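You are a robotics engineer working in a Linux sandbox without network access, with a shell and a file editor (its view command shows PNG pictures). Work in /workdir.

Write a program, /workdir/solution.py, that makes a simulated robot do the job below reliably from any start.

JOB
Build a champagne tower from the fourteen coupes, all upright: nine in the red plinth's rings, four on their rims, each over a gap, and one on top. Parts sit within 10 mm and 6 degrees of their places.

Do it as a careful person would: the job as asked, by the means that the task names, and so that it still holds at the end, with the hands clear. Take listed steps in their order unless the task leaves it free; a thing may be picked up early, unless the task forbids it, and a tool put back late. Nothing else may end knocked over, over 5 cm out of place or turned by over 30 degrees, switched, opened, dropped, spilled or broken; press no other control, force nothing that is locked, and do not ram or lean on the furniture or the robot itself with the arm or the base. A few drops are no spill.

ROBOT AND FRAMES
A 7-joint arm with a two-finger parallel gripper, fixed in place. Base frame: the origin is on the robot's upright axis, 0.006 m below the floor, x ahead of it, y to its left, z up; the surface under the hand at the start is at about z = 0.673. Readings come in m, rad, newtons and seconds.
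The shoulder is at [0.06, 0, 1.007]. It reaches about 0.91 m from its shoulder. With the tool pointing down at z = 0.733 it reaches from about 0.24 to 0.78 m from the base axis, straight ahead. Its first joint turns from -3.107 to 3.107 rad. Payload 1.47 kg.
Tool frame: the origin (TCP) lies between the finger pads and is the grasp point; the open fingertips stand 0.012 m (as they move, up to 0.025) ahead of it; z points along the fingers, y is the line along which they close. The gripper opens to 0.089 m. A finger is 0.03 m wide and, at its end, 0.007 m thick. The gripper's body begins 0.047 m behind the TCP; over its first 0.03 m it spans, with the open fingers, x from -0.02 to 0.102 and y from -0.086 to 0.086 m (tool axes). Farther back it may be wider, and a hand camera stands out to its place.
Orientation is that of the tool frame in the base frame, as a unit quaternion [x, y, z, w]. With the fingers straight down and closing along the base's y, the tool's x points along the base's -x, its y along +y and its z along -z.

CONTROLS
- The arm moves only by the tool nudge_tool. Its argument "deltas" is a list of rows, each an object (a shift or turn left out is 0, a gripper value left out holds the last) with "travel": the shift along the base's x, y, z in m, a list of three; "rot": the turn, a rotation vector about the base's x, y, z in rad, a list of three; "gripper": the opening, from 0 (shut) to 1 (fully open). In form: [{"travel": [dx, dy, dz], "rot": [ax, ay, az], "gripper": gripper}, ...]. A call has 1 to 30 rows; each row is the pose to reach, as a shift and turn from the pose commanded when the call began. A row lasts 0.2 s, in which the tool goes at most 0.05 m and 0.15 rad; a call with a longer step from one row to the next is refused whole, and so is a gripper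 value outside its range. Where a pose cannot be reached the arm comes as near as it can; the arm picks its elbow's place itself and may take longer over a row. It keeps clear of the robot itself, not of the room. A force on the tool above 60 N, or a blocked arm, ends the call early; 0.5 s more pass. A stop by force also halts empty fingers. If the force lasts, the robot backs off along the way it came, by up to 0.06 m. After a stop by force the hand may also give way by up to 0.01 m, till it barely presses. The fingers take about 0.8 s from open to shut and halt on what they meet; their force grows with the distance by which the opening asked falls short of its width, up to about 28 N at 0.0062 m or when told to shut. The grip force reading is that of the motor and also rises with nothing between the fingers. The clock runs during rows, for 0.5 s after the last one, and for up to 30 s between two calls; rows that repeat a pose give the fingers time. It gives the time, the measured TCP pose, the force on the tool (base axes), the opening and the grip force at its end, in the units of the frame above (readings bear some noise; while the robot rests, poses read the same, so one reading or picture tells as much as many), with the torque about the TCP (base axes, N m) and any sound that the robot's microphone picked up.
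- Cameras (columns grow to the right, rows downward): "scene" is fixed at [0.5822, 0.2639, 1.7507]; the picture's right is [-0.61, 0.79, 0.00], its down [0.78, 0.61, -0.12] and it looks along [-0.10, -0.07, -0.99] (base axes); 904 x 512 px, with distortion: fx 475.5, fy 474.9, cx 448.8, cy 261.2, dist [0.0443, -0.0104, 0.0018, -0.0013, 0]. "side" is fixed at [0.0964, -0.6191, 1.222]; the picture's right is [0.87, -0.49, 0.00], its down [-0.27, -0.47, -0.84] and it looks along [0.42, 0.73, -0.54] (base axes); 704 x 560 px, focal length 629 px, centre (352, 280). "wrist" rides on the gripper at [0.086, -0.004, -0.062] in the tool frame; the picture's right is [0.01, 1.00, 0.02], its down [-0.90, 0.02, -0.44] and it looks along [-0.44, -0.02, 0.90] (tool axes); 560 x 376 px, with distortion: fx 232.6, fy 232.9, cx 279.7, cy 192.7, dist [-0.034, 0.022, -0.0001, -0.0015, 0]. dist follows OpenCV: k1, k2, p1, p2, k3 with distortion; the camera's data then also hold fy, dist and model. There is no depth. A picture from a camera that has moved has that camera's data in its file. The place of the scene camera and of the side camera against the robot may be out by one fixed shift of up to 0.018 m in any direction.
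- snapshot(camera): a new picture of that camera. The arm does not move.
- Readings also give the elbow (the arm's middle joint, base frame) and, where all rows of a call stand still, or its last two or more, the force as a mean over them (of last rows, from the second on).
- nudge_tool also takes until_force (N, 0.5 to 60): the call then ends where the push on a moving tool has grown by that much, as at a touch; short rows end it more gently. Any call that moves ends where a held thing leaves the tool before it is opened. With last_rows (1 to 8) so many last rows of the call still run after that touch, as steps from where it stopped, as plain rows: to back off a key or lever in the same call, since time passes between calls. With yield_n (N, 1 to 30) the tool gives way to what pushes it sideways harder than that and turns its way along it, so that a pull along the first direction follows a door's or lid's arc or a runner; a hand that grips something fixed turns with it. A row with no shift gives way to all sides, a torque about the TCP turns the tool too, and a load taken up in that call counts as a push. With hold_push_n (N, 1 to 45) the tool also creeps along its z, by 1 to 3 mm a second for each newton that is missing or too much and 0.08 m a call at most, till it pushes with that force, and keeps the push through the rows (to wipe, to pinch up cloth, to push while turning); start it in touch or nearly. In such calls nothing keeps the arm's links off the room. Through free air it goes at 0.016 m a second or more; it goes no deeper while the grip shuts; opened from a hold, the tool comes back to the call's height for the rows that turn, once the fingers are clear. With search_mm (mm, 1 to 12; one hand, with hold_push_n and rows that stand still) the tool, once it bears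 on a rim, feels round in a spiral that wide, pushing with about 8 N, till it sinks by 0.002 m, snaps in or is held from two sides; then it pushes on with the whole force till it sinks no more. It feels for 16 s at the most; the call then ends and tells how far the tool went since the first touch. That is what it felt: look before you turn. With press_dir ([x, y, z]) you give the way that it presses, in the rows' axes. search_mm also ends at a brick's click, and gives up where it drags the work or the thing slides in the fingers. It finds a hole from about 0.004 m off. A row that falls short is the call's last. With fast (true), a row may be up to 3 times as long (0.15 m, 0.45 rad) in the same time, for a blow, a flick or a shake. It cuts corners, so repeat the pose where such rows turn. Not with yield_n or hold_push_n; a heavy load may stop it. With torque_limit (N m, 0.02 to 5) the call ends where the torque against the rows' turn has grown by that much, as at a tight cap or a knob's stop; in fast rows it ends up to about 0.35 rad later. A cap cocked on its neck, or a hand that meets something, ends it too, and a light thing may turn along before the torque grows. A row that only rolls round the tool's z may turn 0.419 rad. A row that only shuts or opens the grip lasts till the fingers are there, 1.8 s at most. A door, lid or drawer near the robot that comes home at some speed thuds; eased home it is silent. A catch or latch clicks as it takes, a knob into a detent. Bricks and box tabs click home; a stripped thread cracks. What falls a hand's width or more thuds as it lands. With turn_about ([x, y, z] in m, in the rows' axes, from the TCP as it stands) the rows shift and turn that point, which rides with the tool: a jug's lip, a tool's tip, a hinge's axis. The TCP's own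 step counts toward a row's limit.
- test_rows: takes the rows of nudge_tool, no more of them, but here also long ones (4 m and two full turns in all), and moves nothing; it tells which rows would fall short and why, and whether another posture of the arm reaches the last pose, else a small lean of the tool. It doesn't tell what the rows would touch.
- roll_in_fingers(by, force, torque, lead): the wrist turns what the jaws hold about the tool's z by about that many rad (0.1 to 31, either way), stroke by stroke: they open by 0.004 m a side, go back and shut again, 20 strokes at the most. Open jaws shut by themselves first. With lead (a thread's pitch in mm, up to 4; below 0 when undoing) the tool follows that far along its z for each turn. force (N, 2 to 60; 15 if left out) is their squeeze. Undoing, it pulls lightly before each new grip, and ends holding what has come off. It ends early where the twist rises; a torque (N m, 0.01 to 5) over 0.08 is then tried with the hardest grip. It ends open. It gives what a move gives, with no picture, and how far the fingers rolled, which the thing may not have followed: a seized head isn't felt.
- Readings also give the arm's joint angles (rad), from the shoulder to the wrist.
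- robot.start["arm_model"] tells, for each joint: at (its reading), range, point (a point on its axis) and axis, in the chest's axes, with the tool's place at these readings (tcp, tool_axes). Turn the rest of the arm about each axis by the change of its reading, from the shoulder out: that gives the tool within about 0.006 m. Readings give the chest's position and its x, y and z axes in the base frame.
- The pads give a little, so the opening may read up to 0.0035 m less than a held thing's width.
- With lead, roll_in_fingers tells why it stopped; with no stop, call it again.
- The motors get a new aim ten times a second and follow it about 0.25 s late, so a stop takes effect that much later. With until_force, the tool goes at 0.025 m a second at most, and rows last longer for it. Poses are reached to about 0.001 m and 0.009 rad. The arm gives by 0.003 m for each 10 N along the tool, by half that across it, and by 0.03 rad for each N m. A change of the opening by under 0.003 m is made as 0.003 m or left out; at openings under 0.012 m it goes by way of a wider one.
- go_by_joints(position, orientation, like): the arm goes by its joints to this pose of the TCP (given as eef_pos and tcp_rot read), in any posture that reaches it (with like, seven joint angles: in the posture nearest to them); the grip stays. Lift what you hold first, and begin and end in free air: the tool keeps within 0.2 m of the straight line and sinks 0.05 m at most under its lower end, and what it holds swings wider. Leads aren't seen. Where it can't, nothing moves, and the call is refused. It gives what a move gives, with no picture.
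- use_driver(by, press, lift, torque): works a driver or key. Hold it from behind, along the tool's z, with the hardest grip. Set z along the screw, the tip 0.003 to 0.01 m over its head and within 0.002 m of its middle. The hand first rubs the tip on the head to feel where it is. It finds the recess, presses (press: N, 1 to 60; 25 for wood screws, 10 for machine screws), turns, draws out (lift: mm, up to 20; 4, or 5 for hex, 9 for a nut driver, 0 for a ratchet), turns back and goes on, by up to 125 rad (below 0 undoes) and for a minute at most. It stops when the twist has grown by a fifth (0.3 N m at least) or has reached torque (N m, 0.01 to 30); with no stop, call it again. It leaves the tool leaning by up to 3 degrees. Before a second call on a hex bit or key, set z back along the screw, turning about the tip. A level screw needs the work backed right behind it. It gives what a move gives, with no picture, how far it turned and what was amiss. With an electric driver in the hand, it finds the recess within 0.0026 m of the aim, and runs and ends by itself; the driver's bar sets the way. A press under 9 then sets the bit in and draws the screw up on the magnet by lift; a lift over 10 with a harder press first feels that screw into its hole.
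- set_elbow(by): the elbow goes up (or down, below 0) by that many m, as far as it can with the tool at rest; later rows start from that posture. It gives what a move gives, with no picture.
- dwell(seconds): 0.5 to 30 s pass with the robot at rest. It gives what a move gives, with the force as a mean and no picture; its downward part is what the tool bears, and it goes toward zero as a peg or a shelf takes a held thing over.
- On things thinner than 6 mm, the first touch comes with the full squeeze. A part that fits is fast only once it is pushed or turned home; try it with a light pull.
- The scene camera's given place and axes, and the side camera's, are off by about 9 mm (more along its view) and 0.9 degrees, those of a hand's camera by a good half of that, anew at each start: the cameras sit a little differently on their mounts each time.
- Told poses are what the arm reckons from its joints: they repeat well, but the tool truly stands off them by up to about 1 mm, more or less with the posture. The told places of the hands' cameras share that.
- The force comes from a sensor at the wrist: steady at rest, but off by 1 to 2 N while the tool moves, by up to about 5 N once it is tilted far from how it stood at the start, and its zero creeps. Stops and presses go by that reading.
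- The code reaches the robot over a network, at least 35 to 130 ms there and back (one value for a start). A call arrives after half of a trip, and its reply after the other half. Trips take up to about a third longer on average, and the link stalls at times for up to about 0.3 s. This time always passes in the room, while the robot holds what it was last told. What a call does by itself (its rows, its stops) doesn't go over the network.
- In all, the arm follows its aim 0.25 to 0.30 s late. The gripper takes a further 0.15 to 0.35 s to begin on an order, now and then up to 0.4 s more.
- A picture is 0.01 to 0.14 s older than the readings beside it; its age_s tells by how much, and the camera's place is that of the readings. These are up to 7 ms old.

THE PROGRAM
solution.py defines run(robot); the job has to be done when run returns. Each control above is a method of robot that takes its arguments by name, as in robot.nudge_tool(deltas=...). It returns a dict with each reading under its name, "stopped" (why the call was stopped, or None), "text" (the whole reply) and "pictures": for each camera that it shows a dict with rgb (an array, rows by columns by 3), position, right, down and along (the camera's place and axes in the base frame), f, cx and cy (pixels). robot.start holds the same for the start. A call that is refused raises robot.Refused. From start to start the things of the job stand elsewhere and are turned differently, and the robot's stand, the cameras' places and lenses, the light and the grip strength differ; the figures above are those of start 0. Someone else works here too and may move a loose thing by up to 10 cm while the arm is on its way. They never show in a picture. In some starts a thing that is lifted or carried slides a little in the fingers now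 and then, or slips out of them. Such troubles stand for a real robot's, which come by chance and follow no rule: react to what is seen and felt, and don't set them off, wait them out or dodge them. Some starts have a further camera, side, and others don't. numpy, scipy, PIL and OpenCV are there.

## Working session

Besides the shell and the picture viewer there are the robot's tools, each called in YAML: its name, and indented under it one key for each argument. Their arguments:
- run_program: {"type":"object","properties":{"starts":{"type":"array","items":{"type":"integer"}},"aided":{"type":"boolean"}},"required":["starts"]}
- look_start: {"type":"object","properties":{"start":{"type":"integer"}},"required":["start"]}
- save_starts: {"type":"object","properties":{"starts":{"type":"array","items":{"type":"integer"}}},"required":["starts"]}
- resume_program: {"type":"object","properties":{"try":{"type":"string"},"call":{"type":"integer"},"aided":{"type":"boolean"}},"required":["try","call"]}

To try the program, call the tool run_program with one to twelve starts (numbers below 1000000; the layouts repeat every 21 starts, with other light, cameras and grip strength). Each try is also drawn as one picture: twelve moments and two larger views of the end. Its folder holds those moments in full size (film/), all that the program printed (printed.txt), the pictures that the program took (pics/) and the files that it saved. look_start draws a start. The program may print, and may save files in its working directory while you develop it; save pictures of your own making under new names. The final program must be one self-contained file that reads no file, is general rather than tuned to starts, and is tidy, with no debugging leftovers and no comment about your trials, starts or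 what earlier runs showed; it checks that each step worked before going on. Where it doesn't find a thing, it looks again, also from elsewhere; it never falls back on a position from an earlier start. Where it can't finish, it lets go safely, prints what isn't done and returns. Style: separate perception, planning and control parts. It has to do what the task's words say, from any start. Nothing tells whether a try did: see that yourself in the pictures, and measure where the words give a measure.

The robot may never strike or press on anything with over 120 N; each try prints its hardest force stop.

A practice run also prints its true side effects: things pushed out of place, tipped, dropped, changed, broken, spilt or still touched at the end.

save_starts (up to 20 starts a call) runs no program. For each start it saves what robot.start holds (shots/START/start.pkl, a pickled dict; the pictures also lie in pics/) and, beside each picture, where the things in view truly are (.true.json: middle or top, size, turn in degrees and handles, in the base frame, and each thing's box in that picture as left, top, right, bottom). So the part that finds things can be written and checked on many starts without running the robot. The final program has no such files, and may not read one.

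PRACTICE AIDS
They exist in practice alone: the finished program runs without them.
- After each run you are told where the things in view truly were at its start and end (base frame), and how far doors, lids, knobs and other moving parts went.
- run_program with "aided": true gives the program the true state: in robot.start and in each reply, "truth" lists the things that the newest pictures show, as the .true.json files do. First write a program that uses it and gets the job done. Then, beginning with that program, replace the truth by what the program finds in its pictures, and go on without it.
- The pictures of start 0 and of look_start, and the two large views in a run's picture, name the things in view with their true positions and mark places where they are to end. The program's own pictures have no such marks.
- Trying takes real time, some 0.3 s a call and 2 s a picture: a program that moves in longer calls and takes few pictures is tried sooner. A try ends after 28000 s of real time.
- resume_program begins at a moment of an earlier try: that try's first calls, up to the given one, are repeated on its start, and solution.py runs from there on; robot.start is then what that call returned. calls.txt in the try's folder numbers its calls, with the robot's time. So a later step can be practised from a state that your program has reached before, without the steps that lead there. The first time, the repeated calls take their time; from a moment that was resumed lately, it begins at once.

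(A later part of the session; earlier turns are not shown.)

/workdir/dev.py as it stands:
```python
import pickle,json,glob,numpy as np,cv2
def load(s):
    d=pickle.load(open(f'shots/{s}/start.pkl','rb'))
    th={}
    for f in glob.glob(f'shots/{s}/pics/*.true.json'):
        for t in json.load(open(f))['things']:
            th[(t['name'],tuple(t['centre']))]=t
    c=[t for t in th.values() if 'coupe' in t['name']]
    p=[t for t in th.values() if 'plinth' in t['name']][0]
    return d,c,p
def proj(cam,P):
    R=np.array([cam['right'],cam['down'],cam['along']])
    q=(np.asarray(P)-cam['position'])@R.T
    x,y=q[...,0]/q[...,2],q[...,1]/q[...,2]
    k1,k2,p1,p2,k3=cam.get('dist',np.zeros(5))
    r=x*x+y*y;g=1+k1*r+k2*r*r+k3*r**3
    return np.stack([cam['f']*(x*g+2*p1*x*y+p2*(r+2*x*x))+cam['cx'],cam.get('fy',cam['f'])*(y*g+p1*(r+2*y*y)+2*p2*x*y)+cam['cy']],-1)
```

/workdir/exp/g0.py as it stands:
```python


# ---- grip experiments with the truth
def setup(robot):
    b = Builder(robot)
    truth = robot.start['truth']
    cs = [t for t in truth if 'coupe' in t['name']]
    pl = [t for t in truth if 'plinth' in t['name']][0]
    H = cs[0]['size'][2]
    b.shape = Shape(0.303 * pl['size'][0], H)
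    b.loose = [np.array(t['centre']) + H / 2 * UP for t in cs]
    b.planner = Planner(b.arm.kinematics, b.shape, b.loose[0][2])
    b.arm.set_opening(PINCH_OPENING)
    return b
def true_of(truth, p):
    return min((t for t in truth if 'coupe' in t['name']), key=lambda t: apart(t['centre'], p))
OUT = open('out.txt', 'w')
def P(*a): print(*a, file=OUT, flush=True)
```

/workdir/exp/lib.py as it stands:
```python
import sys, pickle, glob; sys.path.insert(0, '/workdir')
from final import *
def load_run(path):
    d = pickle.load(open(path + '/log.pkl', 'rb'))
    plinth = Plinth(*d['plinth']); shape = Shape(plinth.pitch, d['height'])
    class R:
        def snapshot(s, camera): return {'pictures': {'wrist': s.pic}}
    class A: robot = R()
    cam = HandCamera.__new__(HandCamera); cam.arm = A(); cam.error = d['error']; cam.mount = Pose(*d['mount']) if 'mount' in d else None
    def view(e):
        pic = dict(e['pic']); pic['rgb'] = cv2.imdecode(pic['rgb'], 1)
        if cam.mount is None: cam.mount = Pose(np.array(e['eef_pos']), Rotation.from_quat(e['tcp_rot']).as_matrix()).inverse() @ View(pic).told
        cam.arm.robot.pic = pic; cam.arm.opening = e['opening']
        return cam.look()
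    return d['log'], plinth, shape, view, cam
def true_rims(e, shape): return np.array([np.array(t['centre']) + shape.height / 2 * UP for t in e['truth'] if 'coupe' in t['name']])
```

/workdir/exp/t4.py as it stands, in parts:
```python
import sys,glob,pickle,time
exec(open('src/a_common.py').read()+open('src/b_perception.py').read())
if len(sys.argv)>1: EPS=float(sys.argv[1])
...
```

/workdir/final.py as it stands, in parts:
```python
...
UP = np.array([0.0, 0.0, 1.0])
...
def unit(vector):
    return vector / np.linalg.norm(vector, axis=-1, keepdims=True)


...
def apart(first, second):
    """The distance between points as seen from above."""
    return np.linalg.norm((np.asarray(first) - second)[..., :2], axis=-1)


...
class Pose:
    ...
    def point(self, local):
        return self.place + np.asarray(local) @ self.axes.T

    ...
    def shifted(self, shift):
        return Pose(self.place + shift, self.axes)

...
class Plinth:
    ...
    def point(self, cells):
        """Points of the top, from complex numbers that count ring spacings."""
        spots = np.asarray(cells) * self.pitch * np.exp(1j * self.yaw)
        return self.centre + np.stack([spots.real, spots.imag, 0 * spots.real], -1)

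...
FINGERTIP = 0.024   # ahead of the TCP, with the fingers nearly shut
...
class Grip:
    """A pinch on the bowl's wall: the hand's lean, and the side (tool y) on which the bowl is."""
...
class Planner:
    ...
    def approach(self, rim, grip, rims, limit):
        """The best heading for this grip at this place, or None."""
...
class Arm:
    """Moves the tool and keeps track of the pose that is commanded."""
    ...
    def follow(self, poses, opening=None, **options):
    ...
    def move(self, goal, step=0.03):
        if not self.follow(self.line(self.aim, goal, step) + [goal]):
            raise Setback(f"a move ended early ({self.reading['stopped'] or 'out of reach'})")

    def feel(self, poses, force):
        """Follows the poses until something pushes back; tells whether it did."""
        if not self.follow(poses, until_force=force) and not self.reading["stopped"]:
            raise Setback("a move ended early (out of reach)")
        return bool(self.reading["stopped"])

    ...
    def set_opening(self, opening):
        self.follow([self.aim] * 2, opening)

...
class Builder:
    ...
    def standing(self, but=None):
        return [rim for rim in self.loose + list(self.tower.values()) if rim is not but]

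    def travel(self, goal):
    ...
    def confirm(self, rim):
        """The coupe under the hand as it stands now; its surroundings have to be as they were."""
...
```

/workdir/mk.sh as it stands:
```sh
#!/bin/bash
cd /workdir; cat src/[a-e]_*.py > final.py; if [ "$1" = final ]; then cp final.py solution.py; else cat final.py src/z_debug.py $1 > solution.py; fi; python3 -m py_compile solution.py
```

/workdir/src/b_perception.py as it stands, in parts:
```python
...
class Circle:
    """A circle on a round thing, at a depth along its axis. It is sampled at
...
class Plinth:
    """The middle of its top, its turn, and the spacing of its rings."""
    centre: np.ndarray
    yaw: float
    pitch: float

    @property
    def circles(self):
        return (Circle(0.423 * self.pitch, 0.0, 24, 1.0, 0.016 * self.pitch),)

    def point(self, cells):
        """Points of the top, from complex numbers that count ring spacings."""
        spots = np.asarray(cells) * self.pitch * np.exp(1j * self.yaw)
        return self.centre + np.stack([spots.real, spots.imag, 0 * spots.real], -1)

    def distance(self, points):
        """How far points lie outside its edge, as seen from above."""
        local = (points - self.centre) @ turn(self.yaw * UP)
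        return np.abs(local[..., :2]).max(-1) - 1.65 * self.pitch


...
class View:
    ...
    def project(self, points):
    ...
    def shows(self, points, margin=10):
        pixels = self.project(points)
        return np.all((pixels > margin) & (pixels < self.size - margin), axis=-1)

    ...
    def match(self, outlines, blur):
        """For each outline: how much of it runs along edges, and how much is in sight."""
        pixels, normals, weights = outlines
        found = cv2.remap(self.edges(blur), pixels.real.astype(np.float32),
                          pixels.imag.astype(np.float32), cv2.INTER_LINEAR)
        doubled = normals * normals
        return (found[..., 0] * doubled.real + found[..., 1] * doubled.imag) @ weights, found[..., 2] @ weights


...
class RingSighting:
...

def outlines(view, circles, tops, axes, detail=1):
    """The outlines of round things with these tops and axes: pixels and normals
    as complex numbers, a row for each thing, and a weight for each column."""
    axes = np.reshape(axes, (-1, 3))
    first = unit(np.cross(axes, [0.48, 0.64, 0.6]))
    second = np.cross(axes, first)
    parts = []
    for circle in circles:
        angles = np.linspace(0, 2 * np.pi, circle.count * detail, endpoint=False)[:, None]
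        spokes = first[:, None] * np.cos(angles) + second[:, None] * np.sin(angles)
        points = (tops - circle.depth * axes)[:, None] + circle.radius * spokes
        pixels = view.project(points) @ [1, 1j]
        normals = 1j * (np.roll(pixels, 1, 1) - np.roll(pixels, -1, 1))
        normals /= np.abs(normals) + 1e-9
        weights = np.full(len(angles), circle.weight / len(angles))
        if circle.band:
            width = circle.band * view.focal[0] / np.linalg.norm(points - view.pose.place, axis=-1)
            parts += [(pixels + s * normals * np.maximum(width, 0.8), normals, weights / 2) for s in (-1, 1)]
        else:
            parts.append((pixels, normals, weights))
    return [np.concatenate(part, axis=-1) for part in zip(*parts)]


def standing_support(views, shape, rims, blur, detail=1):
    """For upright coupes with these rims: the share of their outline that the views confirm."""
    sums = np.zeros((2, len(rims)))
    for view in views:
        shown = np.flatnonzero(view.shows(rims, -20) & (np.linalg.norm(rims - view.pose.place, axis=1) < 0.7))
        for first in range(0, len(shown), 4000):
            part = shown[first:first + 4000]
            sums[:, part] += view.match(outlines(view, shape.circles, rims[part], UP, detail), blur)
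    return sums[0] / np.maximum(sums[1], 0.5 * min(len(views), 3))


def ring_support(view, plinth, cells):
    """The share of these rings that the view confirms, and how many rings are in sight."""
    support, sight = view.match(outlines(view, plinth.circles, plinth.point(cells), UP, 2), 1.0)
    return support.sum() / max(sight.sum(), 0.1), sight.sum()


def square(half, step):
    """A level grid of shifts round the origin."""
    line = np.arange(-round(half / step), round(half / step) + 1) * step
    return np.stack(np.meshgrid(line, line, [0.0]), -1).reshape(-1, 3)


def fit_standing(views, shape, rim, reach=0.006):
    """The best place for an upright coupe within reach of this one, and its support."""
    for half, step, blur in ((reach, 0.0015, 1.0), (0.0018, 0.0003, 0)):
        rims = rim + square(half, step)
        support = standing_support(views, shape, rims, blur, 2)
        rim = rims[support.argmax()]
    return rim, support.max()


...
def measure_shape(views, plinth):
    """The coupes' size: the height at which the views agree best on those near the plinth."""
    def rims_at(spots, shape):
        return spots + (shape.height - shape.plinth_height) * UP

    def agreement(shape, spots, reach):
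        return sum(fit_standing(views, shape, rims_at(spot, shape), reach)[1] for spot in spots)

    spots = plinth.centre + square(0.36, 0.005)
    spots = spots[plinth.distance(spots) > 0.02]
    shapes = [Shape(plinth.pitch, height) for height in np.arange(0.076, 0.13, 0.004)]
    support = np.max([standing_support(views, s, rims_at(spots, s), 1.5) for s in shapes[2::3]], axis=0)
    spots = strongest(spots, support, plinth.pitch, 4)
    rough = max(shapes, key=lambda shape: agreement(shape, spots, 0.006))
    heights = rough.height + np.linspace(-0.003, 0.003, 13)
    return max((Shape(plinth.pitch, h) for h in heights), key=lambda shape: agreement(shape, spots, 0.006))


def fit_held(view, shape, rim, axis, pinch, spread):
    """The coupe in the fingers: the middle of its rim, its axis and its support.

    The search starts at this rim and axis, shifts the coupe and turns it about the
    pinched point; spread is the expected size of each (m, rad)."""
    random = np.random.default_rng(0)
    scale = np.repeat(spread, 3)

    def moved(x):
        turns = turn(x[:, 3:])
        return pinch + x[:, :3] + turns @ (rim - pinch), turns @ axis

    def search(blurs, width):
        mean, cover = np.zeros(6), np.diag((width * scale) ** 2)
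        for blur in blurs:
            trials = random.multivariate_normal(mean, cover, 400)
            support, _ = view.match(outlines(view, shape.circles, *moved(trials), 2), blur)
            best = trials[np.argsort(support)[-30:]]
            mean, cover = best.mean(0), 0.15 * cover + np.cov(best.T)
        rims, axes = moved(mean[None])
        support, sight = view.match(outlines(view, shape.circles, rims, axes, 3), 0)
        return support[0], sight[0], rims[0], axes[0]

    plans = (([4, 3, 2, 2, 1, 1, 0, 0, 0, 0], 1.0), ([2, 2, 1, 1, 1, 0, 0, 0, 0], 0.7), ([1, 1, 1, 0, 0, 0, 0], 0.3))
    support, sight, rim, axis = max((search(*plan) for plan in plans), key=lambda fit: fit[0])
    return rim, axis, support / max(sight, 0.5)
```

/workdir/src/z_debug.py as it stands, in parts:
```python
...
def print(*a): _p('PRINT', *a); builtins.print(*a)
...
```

```bash
cd /workdir && cat > exp/g5.py <<'E'
def run(robot):
    b = setup(robot); arm = b.arm; H = b.shape.height; K = arm.kinematics
    P('shape', b.shape)
    for lean in (0, 15, 30, 45):
        grip = Grip(np.radians(lean), 1); opts = []
        for r in b.loose:
            ap = b.planner.approach(r, grip, b.standing(but=r), 0.62)
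            if ap: opts.append((ap.cost - 3 * min(apart(o, r) for o in b.standing(but=r)), r, ap))
        _, rim, ap = min(opts, key=lambda o: o[0]); rim0 = rim
        b.travel(grip.pose(rim, ap.heading, b.shape).shifted(0.05 * UP))
        truth = robot.snapshot(camera='wrist')['truth']
        base = H * (0.13 + 0.035 * min(1, grip.lean / 0.3))
        for depth in (0.13, 0.16, 0.19, 0.22, 0.25, 0.28):
            line = []
            for want in (0, 8, 13):
                t = true_of(truth, rim); rim = np.array(t['centre']) + H / 2 * UP; rim0[:] = rim
                if t['tilt'] > 5: P('TIPPED', line); return
                h0 = np.degrees(ap.heading)
                h = h0 + ((t['yaw'] + want - h0 + 12.857) % 25.714 - 12.857)
                pose = grip.pose(rim, np.radians(h), b.shape).shifted(-(depth * H - base) * UP)
                up = pose.shifted(0.03 * UP); arm.move(up)
                hit = arm.feel(Arm.line(up, pose, 0.004), 4)
                got = (rim[2] - arm.pose.point([-0.015, 0, FINGERTIP])[2]) / H
                if hit: arm.move(arm.aim.shifted(0.002 * UP))
                arm.set_opening(0); r1 = arm.reading; t1 = true_of(r1['truth'], rim); at = arm.aim
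                arm.follow(Arm.line(at, at.shifted(0.015 * UP), 0.003)); r2 = arm.reading
                t2 = true_of(r2['truth'], rim)
                arm.feel(Arm.line(arm.aim, at.shifted(0.001 * UP), 0.004), 3)
                arm.set_opening(0.016)
                arm.move(up, 0.01)
                truth = arm.reading['truth']; t5 = true_of(truth, rim)
                sh = (np.array(t2['centre']) - t['centre']) @ pose.axes[:, 1]
                line.append('%s%.3f F%.0f %.1f>%.1f t%d>%d y%.0f z%.0f%s' % ('HIT ' * hit, got, r1['ft_force'][2], 1000 * r1['opening'], 1000 * r2['opening'], t1['tilt'], t2['tilt'], 1000 * sh, 1000 * (t2['centre'][2] - t['centre'][2]) - 15, ' STUCK' * (t5['centre'][2] - t['centre'][2] > 0.002)))
            P('lean', lean, 'depth', depth, ' | '.join(line))
        arm.move(arm.aim.shifted(0.03 * UP))
E
cat final.py exp/g0.py exp/g5.py > solution.py
```

```text
(no output)
```

run_program:
  starts: [21,9,12]
  aided: true

```text
start 21: the program crashed; ended at 2 s after 1 calls; force stops 0; side effects: none; picture: runs/012_start21/film.png
truly, at the start (base frame, m): red plinth middle [0.541, 0.144, 0.681], turned -68.0 degrees; champagne coupe middle [0.367, 0.434, 0.721], turned 71.0 degrees; champagne coupe middle [0.333, -0.001, 0.721], turned 6.0 degrees; champagne coupe middle [0.663, 0.522, 0.721], turned 85.0 degrees; champagne coupe middle [0.348, -0.276, 0.721], turned 10.0 degrees; champagne coupe middle [0.562, 0.392, 0.721], turned 117.0 degrees; champagne coupe middle [0.554, -0.035, 0.721], turned -92.0 degrees; champagne coupe middle [0.411, 0.567, 0.721], turned -172.0 degrees; champagne coupe middle [0.343, -0.139, 0.721], turned -160.0 degrees; champagne coupe middle [0.351, 0.294, 0.721], turned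 108.0 degrees; champagne coupe middle [0.442, -0.121, 0.721], turned 21.0 degrees; champagne coupe middle [0.696, 0.356, 0.721], turned 76.0 degrees; champagne coupe middle [0.765, -0.005, 0.721], turned 167.0 degrees; champagne coupe middle [0.537, 0.538, 0.721], turned 163.0 degrees; champagne coupe middle [0.468, -0.291, 0.721], turned -67.0 degrees
truly, at the end (base frame, m): red plinth middle [0.541, 0.144, 0.681], turned -68.0 degrees; champagne coupe middle [0.367, 0.434, 0.721], turned 71.0 degrees; champagne coupe middle [0.333, -0.001, 0.721], turned 6.0 degrees; champagne coupe middle [0.663, 0.522, 0.721], turned 85.0 degrees; champagne coupe middle [0.348, -0.276, 0.721], turned 10.0 degrees; champagne coupe middle [0.562, 0.392, 0.721], turned 117.0 degrees; champagne coupe middle [0.554, -0.035, 0.721], turned -92.0 degrees; champagne coupe middle [0.411, 0.567, 0.721], turned -172.0 degrees; champagne coupe middle [0.343, -0.139, 0.721], turned -160.0 degrees; champagne coupe middle [0.351, 0.294, 0.721], turned 108.0 degrees; champagne coupe middle [0.442, -0.121, 0.721], turned 21.0 degrees; champagne coupe middle [0.696, 0.356, 0.721], turned 76.0 degrees; champagne coupe middle [0.765, -0.005, 0.721], turned 167.0 degrees; champagne coupe middle [0.537, 0.538, 0.721], turned 163.0 degrees; champagne coupe middle [0.468, -0.291, 0.721], turned -67.0 degrees
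Traceback (most recent call last):
  File "solution.py", line 1093, in run
    b.travel(grip.pose(rim, ap.heading, b.shape).shifted(0.05 * UP))
    ~~~~~~~~^^^^^^^^^^^^^^^^^^^^^^^^^^^^^^^^^^^^^^^^^^^^^^^^^^^^^^^^
  File "solution.py", line 813, in travel
    raise Setback("there is no free way")
<run_path>.Setback: there is no free way

start 9: the program ran to its end; ended at 820 s after 521 calls; force stops 0; side effects: none; picture: runs/012_start9/film.png
truly, at the start (base frame, m): red plinth middle [0.502, 0.137, 0.767], turned -86.0 degrees; champagne coupe middle [0.424, 0.421, 0.805], turned -151.0 degrees; champagne coupe middle [0.287, -0.189, 0.805], turned -50.0 degrees; champagne coupe middle [0.285, 0.305, 0.805], turned 113.0 degrees; champagne coupe middle [0.326, -0.098, 0.805], turned -75.0 degrees; champagne coupe middle [0.758, 0.355, 0.805], turned -85.0 degrees; champagne coupe middle [0.584, -0.063, 0.805], turned -29.0 degrees; champagne coupe middle [0.35, 0.555, 0.805], turned 138.0 degrees; champagne coupe middle [0.268, 0.094, 0.805], turned 141.0 degrees; champagne coupe middle [0.561, 0.384, 0.805], turned -165.0 degrees; champagne coupe middle [0.719, 0.098, 0.805], turned -159.0 degrees; champagne coupe middle [0.599, 0.633, 0.805], turned 36.0 degrees; champagne coupe middle [0.648, -0.246, 0.805], turned 47.0 degrees; champagne coupe middle [0.562, 0.509, 0.805], turned -27.0 degrees; champagne coupe middle [0.49, -0.307, 0.805], turned -101.0 degrees
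truly, at the end (base frame, m): red plinth middle [0.502, 0.137, 0.767], turned -86.0 degrees; champagne coupe middle [0.424, 0.421, 0.805], turned -151.0 degrees; champagne coupe middle [0.287, -0.189, 0.805], turned -50.0 degrees; champagne coupe middle [0.285, 0.305, 0.805], turned 113.0 degrees; champagne coupe middle [0.326, -0.098, 0.805], turned -75.0 degrees; champagne coupe middle [0.758, 0.355, 0.805], turned -85.0 degrees; champagne coupe middle [0.582, -0.107, 0.805], turned -24.0 degrees; champagne coupe middle [0.35, 0.555, 0.805], turned 138.0 degrees; champagne coupe middle [0.268, 0.094, 0.805], turned 141.0 degrees; champagne coupe middle [0.561, 0.384, 0.805], turned -165.0 degrees; champagne coupe middle [0.793, 0.013, 0.805], turned -152.0 degrees; champagne coupe middle [0.599, 0.633, 0.805], turned 36.0 degrees; champagne coupe middle [0.648, -0.246, 0.805], turned 47.0 degrees; champagne coupe middle [0.562, 0.509, 0.805], turned -27.0 degrees; champagne coupe middle [0.49, -0.307, 0.805], turned -101.0 degrees

start 12: the program ran to its end; ended at 836 s after 524 calls; force stops 0; side effects: none; picture: runs/012_start12/film.png
truly, at the start (base frame, m): red plinth middle [0.4, 0.165, 0.839], turned 50.0 degrees; champagne coupe middle [0.166, 0.237, 0.887], turned 25.0 degrees; champagne coupe middle [0.457, -0.073, 0.887], turned 152.0 degrees; champagne coupe middle [0.295, 0.345, 0.887], turned -74.0 degrees; champagne coupe middle [0.638, 0.3, 0.887], turned -156.0 degrees; champagne coupe middle [0.471, 0.359, 0.887], turned 164.0 degrees; champagne coupe middle [0.629, 0.096, 0.887], turned 50.0 degrees; champagne coupe middle [0.102, 0.323, 0.887], turned 133.0 degrees; champagne coupe middle [0.611, -0.17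, 0.887], turned 96.0 degrees; champagne coupe middle [0.204, 0.615, 0.887], turned 80.0 degrees; champagne coupe middle [0.591, -0.019, 0.887], turned 137.0 degrees; champagne coupe middle [0.327, 0.457, 0.887], turned 37.0 degrees; champagne coupe middle [0.75, 0.196, 0.887], turned 45.0 degrees; champagne coupe middle [0.014, 0.474, 0.887], turned -155.0 degrees; champagne coupe middle [0.744, -0.034, 0.887], turned -21.0 degrees
truly, at the end (base frame, m): red plinth middle [0.4, 0.165, 0.839], turned 50.0 degrees; champagne coupe middle [0.166, 0.237, 0.887], turned 25.0 degrees; champagne coupe middle [0.457, -0.073, 0.887], turned 152.0 degrees; champagne coupe middle [0.295, 0.345, 0.887], turned -74.0 degrees; champagne coupe middle [0.638, 0.3, 0.887], turned -156.0 degrees; champagne coupe middle [0.471, 0.359, 0.887], turned 164.0 degrees; champagne coupe middle [0.629, 0.096, 0.887], turned 50.0 degrees; champagne coupe middle [0.102, 0.323, 0.887], turned 133.0 degrees; champagne coupe middle [0.611, -0.17, 0.887], turned 96.0 degrees; champagne coupe middle [0.121, 0.614, 0.887], turned 89.0 degrees; champagne coupe middle [0.591, -0.019, 0.887], turned 137.0 degrees; champagne coupe middle [0.327, 0.457, 0.887], turned 37.0 degrees; champagne coupe middle [0.75, 0.196, 0.887], turned 45.0 degrees; champagne coupe middle [-0.029, 0.471, 0.887], turned -157.0 degrees; champagne coupe middle [0.744, -0.034, 0.887], turned -21.0 degrees
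```

```bash
cd /workdir; for s in 21 9 12; do cat $(ls -d runs/*_start$s | tail -1)/out.txt; done
```

```text
shape Shape(pitch=0.07271999999999999, height=0.095)
shape Shape(pitch=0.08786999999999999, height=0.091)
lean 0 depth 0.13 0.128 F4 6.7>6.4 t1>5 y-5 z-3 | 0.133 F3 7.3>6.7 t1>5 y-4 z-3 | 0.132 F3 7.3>6.7 t2>5 y-3 z-3
lean 0 depth 0.16 0.162 F4 6.7>6.4 t2>5 y-5 z-3 | 0.165 F3 7.3>6.7 t2>5 y-4 z-3 | 0.162 F3 7.3>6.7 t2>5 y-4 z-4
lean 0 depth 0.19 0.189 F5 6.4>6.4 t3>5 y-5 z-3 | 0.197 F4 7.3>6.7 t3>5 y-4 z-3 | 0.193 F4 6.7>6.7 t3>5 y-4 z-3
lean 0 depth 0.22 0.217 F5 7.6>6.7 t3>7 y-6 z-5 | 0.225 F6 8.4>7.6 t4>8 y-6 z-5 | 0.227 F6 8.4>7.6 t3>9 y-7 z-6
lean 0 depth 0.25 0.240 F7 9.5>8.1 t3>12 y-10 z-8 | 0.250 F5 10.9>8.7 t3>12 y-10 z-9 | 0.243 F5 9.5>8.4 t3>10 y-7 z-7
lean 0 depth 0.28 0.276 F6 12.0>9.2 t4>14 y-12 z-8 | 0.280 F6 12.9>10.1 t3>13 y-10 z-9 | 0.280 F8 12.3>9.5 t4>13 y-10 z-9
lean 15 depth 0.13 0.137 F-1 6.4>6.4 t0>2 y-2 z-2 | 0.130 F0 7.3>7.3 t0>3 y-3 z-2 | 0.137 F1 7.3>6.7 t1>4 y-3 z-2
lean 15 depth 0.16 0.152 F-1 7.3>6.7 t0>4 y-4 z-3 | 0.155 F2 7.3>7.3 t1>4 y-4 z-2 | 0.162 F2 7.3>6.7 t1>4 y-3 z-2
lean 15 depth 0.19 0.185 F-0 7.3>6.7 t0>5 y-5 z-3 | 0.187 F1 7.6>7.3 t1>3 y-3 z-3 | 0.191 F1 7.3>6.7 t1>4 y-3 z-2
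lean 15 depth 0.22 0.216 F2 7.3>6.7 t2>4 y-4 z-3 | 0.223 F2 7.6>7.3 t3>5 y-4 z-3 | 0.223 F2 7.3>7.3 t3>4 y-4 z-3
lean 15 depth 0.25 0.239 F4 8.1>7.6 t4>7 y-6 z-5 | 0.244 F3 8.7>8.1 t3>7 y-7 z-6 | 0.240 F3 8.4>7.6 t3>8 y-8 z-6
lean 15 depth 0.28 0.274 F4 10.1>8.7 t4>12 y-9 z-9 | 0.272 F4 10.4>8.7 t4>12 y-10 z-9 | 0.272 F4 9.2>8.4 t3>11 y-8 z-8
lean 30 depth 0.13 0.130 F-1 5.9>5.6 t0>4 y-3 z-2 | 0.132 F-1 5.9>5.9 t0>2 y-2 z-1 | 0.136 F-1 5.9>5.9 t0>2 y-1 z-2
lean 30 depth 0.16 0.161 F-2 6.7>6.7 t0>4 y-4 z-2 | 0.155 F-2 7.3>6.4 t0>4 y-3 z-2 | 0.154 F-2 6.7>6.7 t0>2 y-1 z-1
lean 30 depth 0.19 0.184 F-1 7.3>7.3 t0>1 y-2 z-0 | 0.189 F-2 7.6>7.6 t0>0 y-1 z-0 | 0.177 F-2 7.3>7.3 t0>3 y-3 z-2
lean 30 depth 0.22 0.210 F-1 7.6>7.6 t0>3 y-4 z-2 | 0.224 F-2 8.1>8.1 t0>3 y-3 z-3 | 0.214 F-1 8.1>7.6 t0>4 y-4 z-3
lean 30 depth 0.25 0.245 F1 8.4>8.1 t1>4 y-5 z-3 | 0.249 F2 8.7>8.4 t3>4 y-5 z-3 | 0.249 F2 8.4>8.4 t3>4 y-5 z-3
lean 30 depth 0.28 0.272 F3 8.7>8.4 t4>5 y-5 z-4 | 0.268 F3 10.1>9.5 t4>6 y-6 z-4 | 0.270 F3 9.5>9.2 t3>6 y-6 z-4
lean 45 depth 0.13 0.130 F-2 4.5>4.5 t0>4 y-3 z-3 | 0.130 F-2 5.6>5.6 t0>3 y-1 z-2 | 0.128 F-2 5.6>5.6 t0>2 y-1 z-2
lean 45 depth 0.16 0.157 F-2 5.9>5.6 t0>3 y-3 z-2 | 0.158 F-2 5.9>5.9 t0>3 y-3 z-3 | 0.161 F-2 6.4>6.4 t0>0 y-0 z-0
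lean 45 depth 0.19 0.194 F-1 6.7>6.7 t0>3 y-4 z-2 | 0.184 F-2 7.3>7.3 t0>4 y-3 z-2 | 0.180 F-2 6.7>6.7 t0>0 y-1 z-1
lean 45 depth 0.22 0.203 F-2 7.6>7.6 t0>4 y-5 z-4 | 0.208 F-2 8.4>8.1 t0>4 y-4 z-3 | 0.213 F-2 8.4>8.1 t0>4 y-4 z-2
lean 45 depth 0.25 0.242 F-2 8.7>8.7 t0>0 y-1 z-1 | 0.253 F-2 10.1>9.5 t0>4 y-4 z-3 | 0.241 F-2 10.1>9.5 t0>4 y-5 z-3
lean 45 depth 0.28 0.270 F1 9.5>9.5 t2>4 y-6 z-3 | 0.270 F0 11.2>10.4 t1>4 y-6 z-3 | 0.276 F-1 11.5>10.9 t0>4 y-5 z-3
shape Shape(pitch=0.084234, height=0.115)
lean 0 depth 0.13 0.134 F2 6.7>6.4 t1>3 y-3 z-3 | 0.136 F2 7.2>6.7 t1>4 y-3 z-2 | 0.127 F2 6.7>6.4 t1>3 y-3 z-2
lean 0 depth 0.16 0.157 F3 6.7>6.4 t2>4 y-3 z-2 | 0.163 F3 7.2>6.7 t2>3 y-3 z-2 | 0.157 F4 6.7>6.4 t1>4 y-3 z-3
lean 0 depth 0.19 0.194 F3 6.7>6.4 t2>4 y-4 z-2 | 0.193 F3 7.2>6.7 t2>4 y-4 z-2 | 0.192 F3 6.7>6.4 t2>4 y-2 z-1
lean 0 depth 0.22 0.223 F4 8.0>7.7 t2>6 y-6 z-4 | 0.218 F4 8.0>7.2 t2>6 y-4 z-4 | 0.223 F4 7.7>7.2 t2>6 y-5 z-3
lean 0 depth 0.25 0.240 F5 9.6>8.3 t2>10 y-8 z-6 | 0.249 F4 9.9>8.8 t2>9 y-8 z-6 | 0.244 F4 9.1>8.3 t2>9 y-8 z-7
lean 0 depth 0.28 HIT 0.256 F4 9.1>8.0 t2>8 y-7 z-6 | HIT 0.248 F4 8.3>7.7 t3>7 y-6 z-5 | HIT 0.255 F4 9.1>8.0 t2>8 y-7 z-5
lean 15 depth 0.13 0.130 F1 7.2>7.2 t0>1 y-0 z0 | 0.133 F0 7.2>7.2 t0>1 y-0 z0 | 0.127 F1 6.7>6.7 t0>2 y-0 z-1
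lean 15 depth 0.16 0.158 F0 7.2>7.2 t0>1 y-1 z0 | 0.162 F0 7.7>7.7 t0>1 y-0 z0 | 0.161 F1 7.2>7.2 t0>1 y-1 z-1
lean 15 depth 0.19 0.186 F1 7.7>7.2 t0>2 y-2 z-2 | 0.190 F0 7.7>7.7 t0>1 y-1 z-1 | 0.187 F1 7.7>7.2 t0>2 y-2 z-2
lean 15 depth 0.22 0.214 F2 7.7>7.7 t1>2 y-3 z-2 | 0.222 F3 8.0>7.7 t3>4 y-3 z-1 | 0.228 F2 7.7>7.7 t2>3 y-3 z-2
lean 15 depth 0.25 0.250 F3 8.3>8.0 t3>4 y-4 z-3 | 0.250 F3 8.8>8.8 t3>4 y-4 z-3 | 0.248 F3 8.3>8.3 t3>4 y-5 z-3
lean 15 depth 0.28 0.268 F5 10.4>9.1 t3>8 y-8 z-6 | 0.271 F5 10.4>9.1 t3>9 y-7 z-6 | 0.270 F5 9.9>9.1 t2>7 y-7 z-5
lean 30 depth 0.13 0.131 F-0 7.2>7.2 t0>0 y-0 z0 | 0.129 F-0 7.7>7.7 t0>0 y-0 z0 | 0.133 F-0 6.7>6.7 t0>0 y1 z0
lean 30 depth 0.16 0.159 F-0 7.7>7.7 t0>0 y0 z0 | 0.166 F0 8.0>8.0 t0>0 y0 z0 | 0.162 F1 8.0>8.0 t0>0 y-0 z0
lean 30 depth 0.19 0.187 F0 8.0>8.0 t0>0 y-1 z0 | 0.192 F0 8.3>8.3 t0>1 y-0 z-1 | 0.189 F0 8.8>8.8 t0>1 y-1 z-1
lean 30 depth 0.22 0.221 F-0 8.8>8.8 t0>1 y-2 z0 | 0.217 F1 9.6>9.1 t0>2 y-3 z-2 | 0.215 F1 9.6>9.1 t0>2 y-3 z-2
lean 30 depth 0.25 0.245 F1 9.1>9.1 t0>1 y-2 z-1 | 0.254 F0 10.4>9.9 t0>3 y-4 z-1 | 0.247 F1 10.4>9.9 t0>2 y-4 z-1
lean 30 depth 0.28 0.284 F2 9.6>9.6 t2>3 y-4 z-2 | 0.280 F2 11.2>10.9 t1>3 y-4 z-2 | 0.284 F2 10.9>10.9 t1>3 y-5 z-3
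lean 45 depth 0.13 0.130 F0 6.1>6.1 t0>0 y1 z0 | 0.131 F0 6.4>6.4 t0>0 y1 z0 | 0.126 F0 6.1>6.1 t0>0 y1 z0
lean 45 depth 0.16 0.163 F-0 7.7>7.7 t0>0 y-0 z0 | 0.154 F0 8.0>8.0 t1>1 y-0 z0 | 0.160 F0 8.0>8.0 t0>0 y0 z-1
lean 45 depth 0.19 0.187 F0 8.8>8.8 t0>0 y-1 z-1 | 0.185 F0 9.9>9.9 t0>0 y-1 z0 | 0.191 F0 10.4>10.4 t0>0 y-1 z0
lean 45 depth 0.22 0.218 F1 9.9>9.6 t0>1 y-2 z-1 | 0.224 F1 11.5>11.5 t0>1 y-3 z0 | 0.217 F1 11.5>11.5 t0>0 y-2 z-1
lean 45 depth 0.25 0.255 F1 10.9>10.9 t0>0 y-3 z-1 | 0.253 F1 12.5>12.5 t0>0 y-3 z0 | 0.254 F1 12.5>12.5 t0>0 y-2 z0
lean 45 depth 0.28 0.281 F2 10.9>10.9 t1>2 y-3 z-1 | 0.282 F1 12.5>12.5 t0>1 y-4 z0 | 0.281 F1 12.8>12.8 t0>1 y-3 z0
```

```bash
cd /workdir && cp -r src src_v1 && python3 - <<'E'
import re
p='src/b_perception.py'; s=open(p).read()
s=s.replace('''        """For each outline: how much of it runs along edges, and how much is in sight."""''','''        """For each circle of each outline: how much runs along edges, and how much is in sight."""''')
a=s.index('def outlines('); b=s.index('def square(')
s=s[:a]+'''def outlines(view, circles, tops, axes, detail=1):
    """The outlines of round things with these tops and axes: pixels and normals as
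    complex numbers, a row for each thing, and each column's weight in each circle."""
    axes = np.reshape(axes, (-1, 3))
    first = unit(np.cross(axes, [0.48, 0.64, 0.6]))
    second = np.cross(axes, first)
    parts = []
    for circle, own in zip(circles, np.eye(len(circles))):
        angles = np.linspace(0, 2 * np.pi, circle.count * detail, endpoint=False)[:, None]
        spokes = first[:, None] * np.cos(angles) + second[:, None] * np.sin(angles)
        points = (tops - circle.depth * axes)[:, None] + circle.radius * spokes
        pixels = view.project(points) @ [1, 1j]
        normals = 1j * (np.roll(pixels, 1, 1) - np.roll(pixels, -1, 1))
        normals /= np.abs(normals) + 1e-9
        weights = np.outer(own, np.full(len(angles), circle.weight / len(angles)))
        if circle.band:
            width = circle.band * view.focal[0] / np.linalg.norm(points - view.pose.place, axis=-1)
            parts += [(pixels + s * normals * np.maximum(width, 0.8), normals, weights / 2) for s in (-1, 1)]
        else:
            parts.append((pixels, normals, weights))
    return [np.concatenate(part, axis=-1) for part in zip(*parts)]


def share(found, sight, least):
    """The share of an outline that edges confirm; at least `least` outlines should be in sight.
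    The plinth's rings look like feet, so the topmost circle has to be confirmed by itself too."""
    whole = found.sum(-1) / np.maximum(sight.sum(-1), least)
    top = found[..., 0] / np.maximum(sight[..., 0], 0.4 * least)
    return np.minimum(whole, 1.4 * top)


def upright_support(views, circles, tops, blur, detail=1):
    """For upright round things with these tops: the share of their outline that the views confirm."""
    sums = np.zeros((2, len(tops), len(circles)))
    for view in views:
        shown = np.flatnonzero(view.shows(tops, -20) & (np.linalg.norm(tops - view.pose.place, axis=1) < 0.7))
        for first in range(0, len(shown), 4000):
            part = shown[first:first + 4000]
            sums[:, part] += view.match(outlines(view, circles, tops[part], UP, detail), blur)
    return share(*sums, 0.5 * np.clip(len(views), 1, 3))


'''+s[b:]
s=s.replace('''        return (found[..., 0] * doubled.real + found[..., 1] * doubled.imag) @ weights, found[..., 2] @ weights''','''        return (found[..., 0] * doubled.real + found[..., 1] * doubled.imag) @ weights.T, found[..., 2] @ weights.T''')
s=s.replace('standing_support(views, shape, rims','upright_support(views, shape.circles, rims').replace('standing_support(views, s, ','upright_support(views, s.circles, ')
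s=s.replace('''def fit_standing(''','''def fit_plinth(views, plinth, reach):
    """The plinth as it stands now, within reach of where it was, and its support."""
    step, offsets = 0.002, square(reach + 1.5 * plinth.pitch, 0.002)
    chart = upright_support(views, plinth.circles, plinth.centre + offsets, 1.0)
    chart = chart.reshape(round(np.sqrt(len(offsets))), -1)
    shifts, fits = square(reach, step), []
    for yaw in plinth.yaw + np.radians(np.arange(-45, 45)):
        rings = shifts[:, None] + Plinth(np.zeros(3), yaw, plinth.pitch).rings
        columns, rows, _ = (np.round(rings / step).astype(int) + len(chart) // 2).T
        support = chart[rows, columns].mean(0)
        fits.append((Plinth(plinth.centre + shifts[support.argmax()], yaw, plinth.pitch), support.max()))
    return refine_plinth(views, max(fits, key=lambda fit: fit[1])[0])


def refine_plinth(views, plinth):
    """The best place and turn very near the plinth's own, and the support there."""
    shifts, fits = square(0.002, 0.0004), []
    for yaw in plinth.yaw + np.radians(np.linspace(-1, 1, 9)):
        rings = shifts[:, None] + replace(plinth, yaw=yaw).rings
        support = upright_support(views, plinth.circles, rings.reshape(-1, 3), 0).reshape(-1, 9).mean(1)
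        fits.append((Plinth(plinth.centre + shifts[support.argmax()], yaw, plinth.pitch), support.max()))
    return max(fits, key=lambda fit: fit[1])


def fit_standing(''')
s=s.replace('''    def point(self, cells):''','''    @property
    def rings(self):
        return self.point([complex(i, j) for i, j in product((-1, 0, 1), repeat=2)])

    def point(self, cells):''')
s=s.replace('''            support, _ = view.match(outlines(view, shape.circles, *moved(trials), 2), blur)
            best = trials[np.argsort(support)[-30:]]''','''            found, _ = view.match(outlines(view, shape.circles, *moved(trials), 2), blur)
            best = trials[np.argsort(found.sum(1))[-30:]]''')
s=s.replace('''        support, sight = view.match(outlines(view, shape.circles, rims, axes, 3), 0)
        return support[0], sight[0], rims[0], axes[0]''','''        found, sight = view.match(outlines(view, shape.circles, rims, axes, 3), 0)
        return found[0], sight[0], rims[0], axes[0]''')
s=s.replace('''    support, sight, rim, axis = max((search(*plan) for plan in plans), key=lambda fit: fit[0])
    return rim, axis, support / max(sight, 0.5)''','''    found, sight, rim, axis = max((search(*plan) for plan in plans), key=lambda fit: fit[0].sum())
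    return rim, axis, share(found, sight, 0.5)''')
open(p,'w').write(s)
E
./mk.sh; cat > exp/s2.py <<'E'
from lib import *
import time
log, plinth, shape, view, cam = load_run('runs/007_start0')
byn = {e['n']: e for e in log}; view(byn[74])
vs = [view(byn[n]) for n in (74, 94, 86, 89)]
for band in (0.008, 0.012, 0.016, 0.02):
    print(band, [round(upright_support(vs, [Circle(r * plinth.pitch, 0, 24, 1, band * plinth.pitch)], plinth.rings, 0).mean(), 2) for r in np.arange(0.40, 0.45, 0.005)])
for ns in [[n for n in byn if n <= 54], [n for n in byn if 257 < n <= 281]] + [[n] for n in (66, 69, 71, 86, 89, 91, 211, 214, 216, 230, 233, 235)]:
    vs = [view(byn[n]) for n in ns]; t = time.time()
    p, s = fit_plinth(vs, Plinth(plinth.centre + [0.05, -0.061, 0], plinth.yaw + 0.3, plinth.pitch), 0.13)
    print(len(ns), ns[0], np.round(p.centre * 1000, 1), round(np.degrees(p.yaw), 2), round(s, 2), round(time.time() - t, 1), 'off:', [round(refine_plinth(vs, Plinth(plinth.centre + d, plinth.yaw, plinth.pitch))[1], 2) for d in ([0.005, 0, 0], [0, 0.008, 0], [0.03, 0.02, 0], plinth.point(1) - plinth.centre)])
print(plinth.centre, np.degrees(plinth.yaw))
from dev import load
st = load(21)[0]; print(st['joint angles'], st['eef_pos'], st['arm_model']['range'])
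E
cd /workdir && PYTHONPATH=. python3 exp/s2.py 2>&1 | sed 's/np.float64//g'
```

```text
Traceback (most recent call last):
  File "/workdir/exp/s2.py", line 1, in <module>
    from lib import *
  File "/workdir/exp/lib.py", line 2, in <module>
    from final import *
  File "/workdir/final.py", line 11, in <module>
    import cv2
ModuleNotFoundError: No module named 'cv2'
```

```bash
cd /workdir && echo $PYTHONPATH; python3 exp/s2.py 2>&1 | sed 's/np.float64//g'
```

```text
0.008 [(0.62), (0.65), (0.67), (0.67), (0.66), (0.64), (0.61), (0.59), (0.57), (0.54)]
0.012 [(0.62), (0.65), (0.67), (0.67), (0.66), (0.64), (0.61), (0.59), (0.57), (0.54)]
0.016 [(0.61), (0.65), (0.68), (0.69), (0.67), (0.63), (0.59), (0.56), (0.54), (0.52)]
0.02 [(0.6), (0.65), (0.69), (0.7), (0.68), (0.63), (0.57), (0.52), (0.48), (0.47)]
18 3 [540.2 144.  689. ] 22.66 0.75 3.0 off: [(0.66), (0.44), (-0.15), (0.54)]
8 260 [540.2 144.  689. ] 22.66 0.61 1.1 off: [(0.54), (0.4), (-0.08), (0.4)]
1 66 [608.2 171.2 689. ] 22.91 0.37 0.4 off: [(0.32), (0.14), (-0.11), (0.37)]
1 69 [607. 172. 689.] 23.16 0.4 0.4 off: [(0.32), (0.17), (-0.07), (0.4)]
1 71 [607.8 171.2 689. ] 22.16 0.39 0.4 off: [(0.3), (0.13), (-0.07), (0.39)]
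1 86 [539.8 144.  689. ] 22.66 0.6 0.4 off: [(0.48), (0.26), (-0.14), (0.44)]
1 89 [540.6 143.6 689. ] 22.91 0.62 0.4 off: [(0.5), (0.23), (-0.11), (0.46)]
1 91 [540.2 143.6 689. ] 22.91 0.63 0.4 off: [(0.49), (0.21), (-0.07), (0.49)]
1 211 [539.8 144.8 689. ] 22.66 0.59 0.4 off: [(0.46), (0.29), (-0.1), (0.43)]
1 214 [540.2 144.4 689. ] 22.66 0.56 0.4 off: [(0.39), (0.25), (-0.05), (0.4)]
1 216 [540.2 144.  689. ] 22.66 0.56 0.4 off: [(0.41), (0.25), (-0.0), (0.35)]
1 230 [540.6 144.4 689. ] 22.91 0.62 0.4 off: [(0.5), (0.3), (-0.06), (0.38)]
1 233 [540.6 144.4 689. ] 22.66 0.64 0.4 off: [(0.5), (0.3), (-0.05), (0.4)]
1 235 [540.6 144.4 689. ] 22.66 0.65 0.4 off: [(0.51), (0.28), (-0.05), (0.43)]
[0.54020727 0.1441718  0.68901216] 22.721745863932213
[1.826, -0.604, -1.511, 2.011, -0.642, 1.243, -2.58] [0.5329, 0.0387, 0.9524] [[-3.05433, 3.05433], [-2.02458, 2.05949], [-3.05433, 3.05433], [-0.05236, 3.15905], [-3.05433, 3.05433], [-1.65806, 3.10669], [-3.05433, 3.05433]]
```

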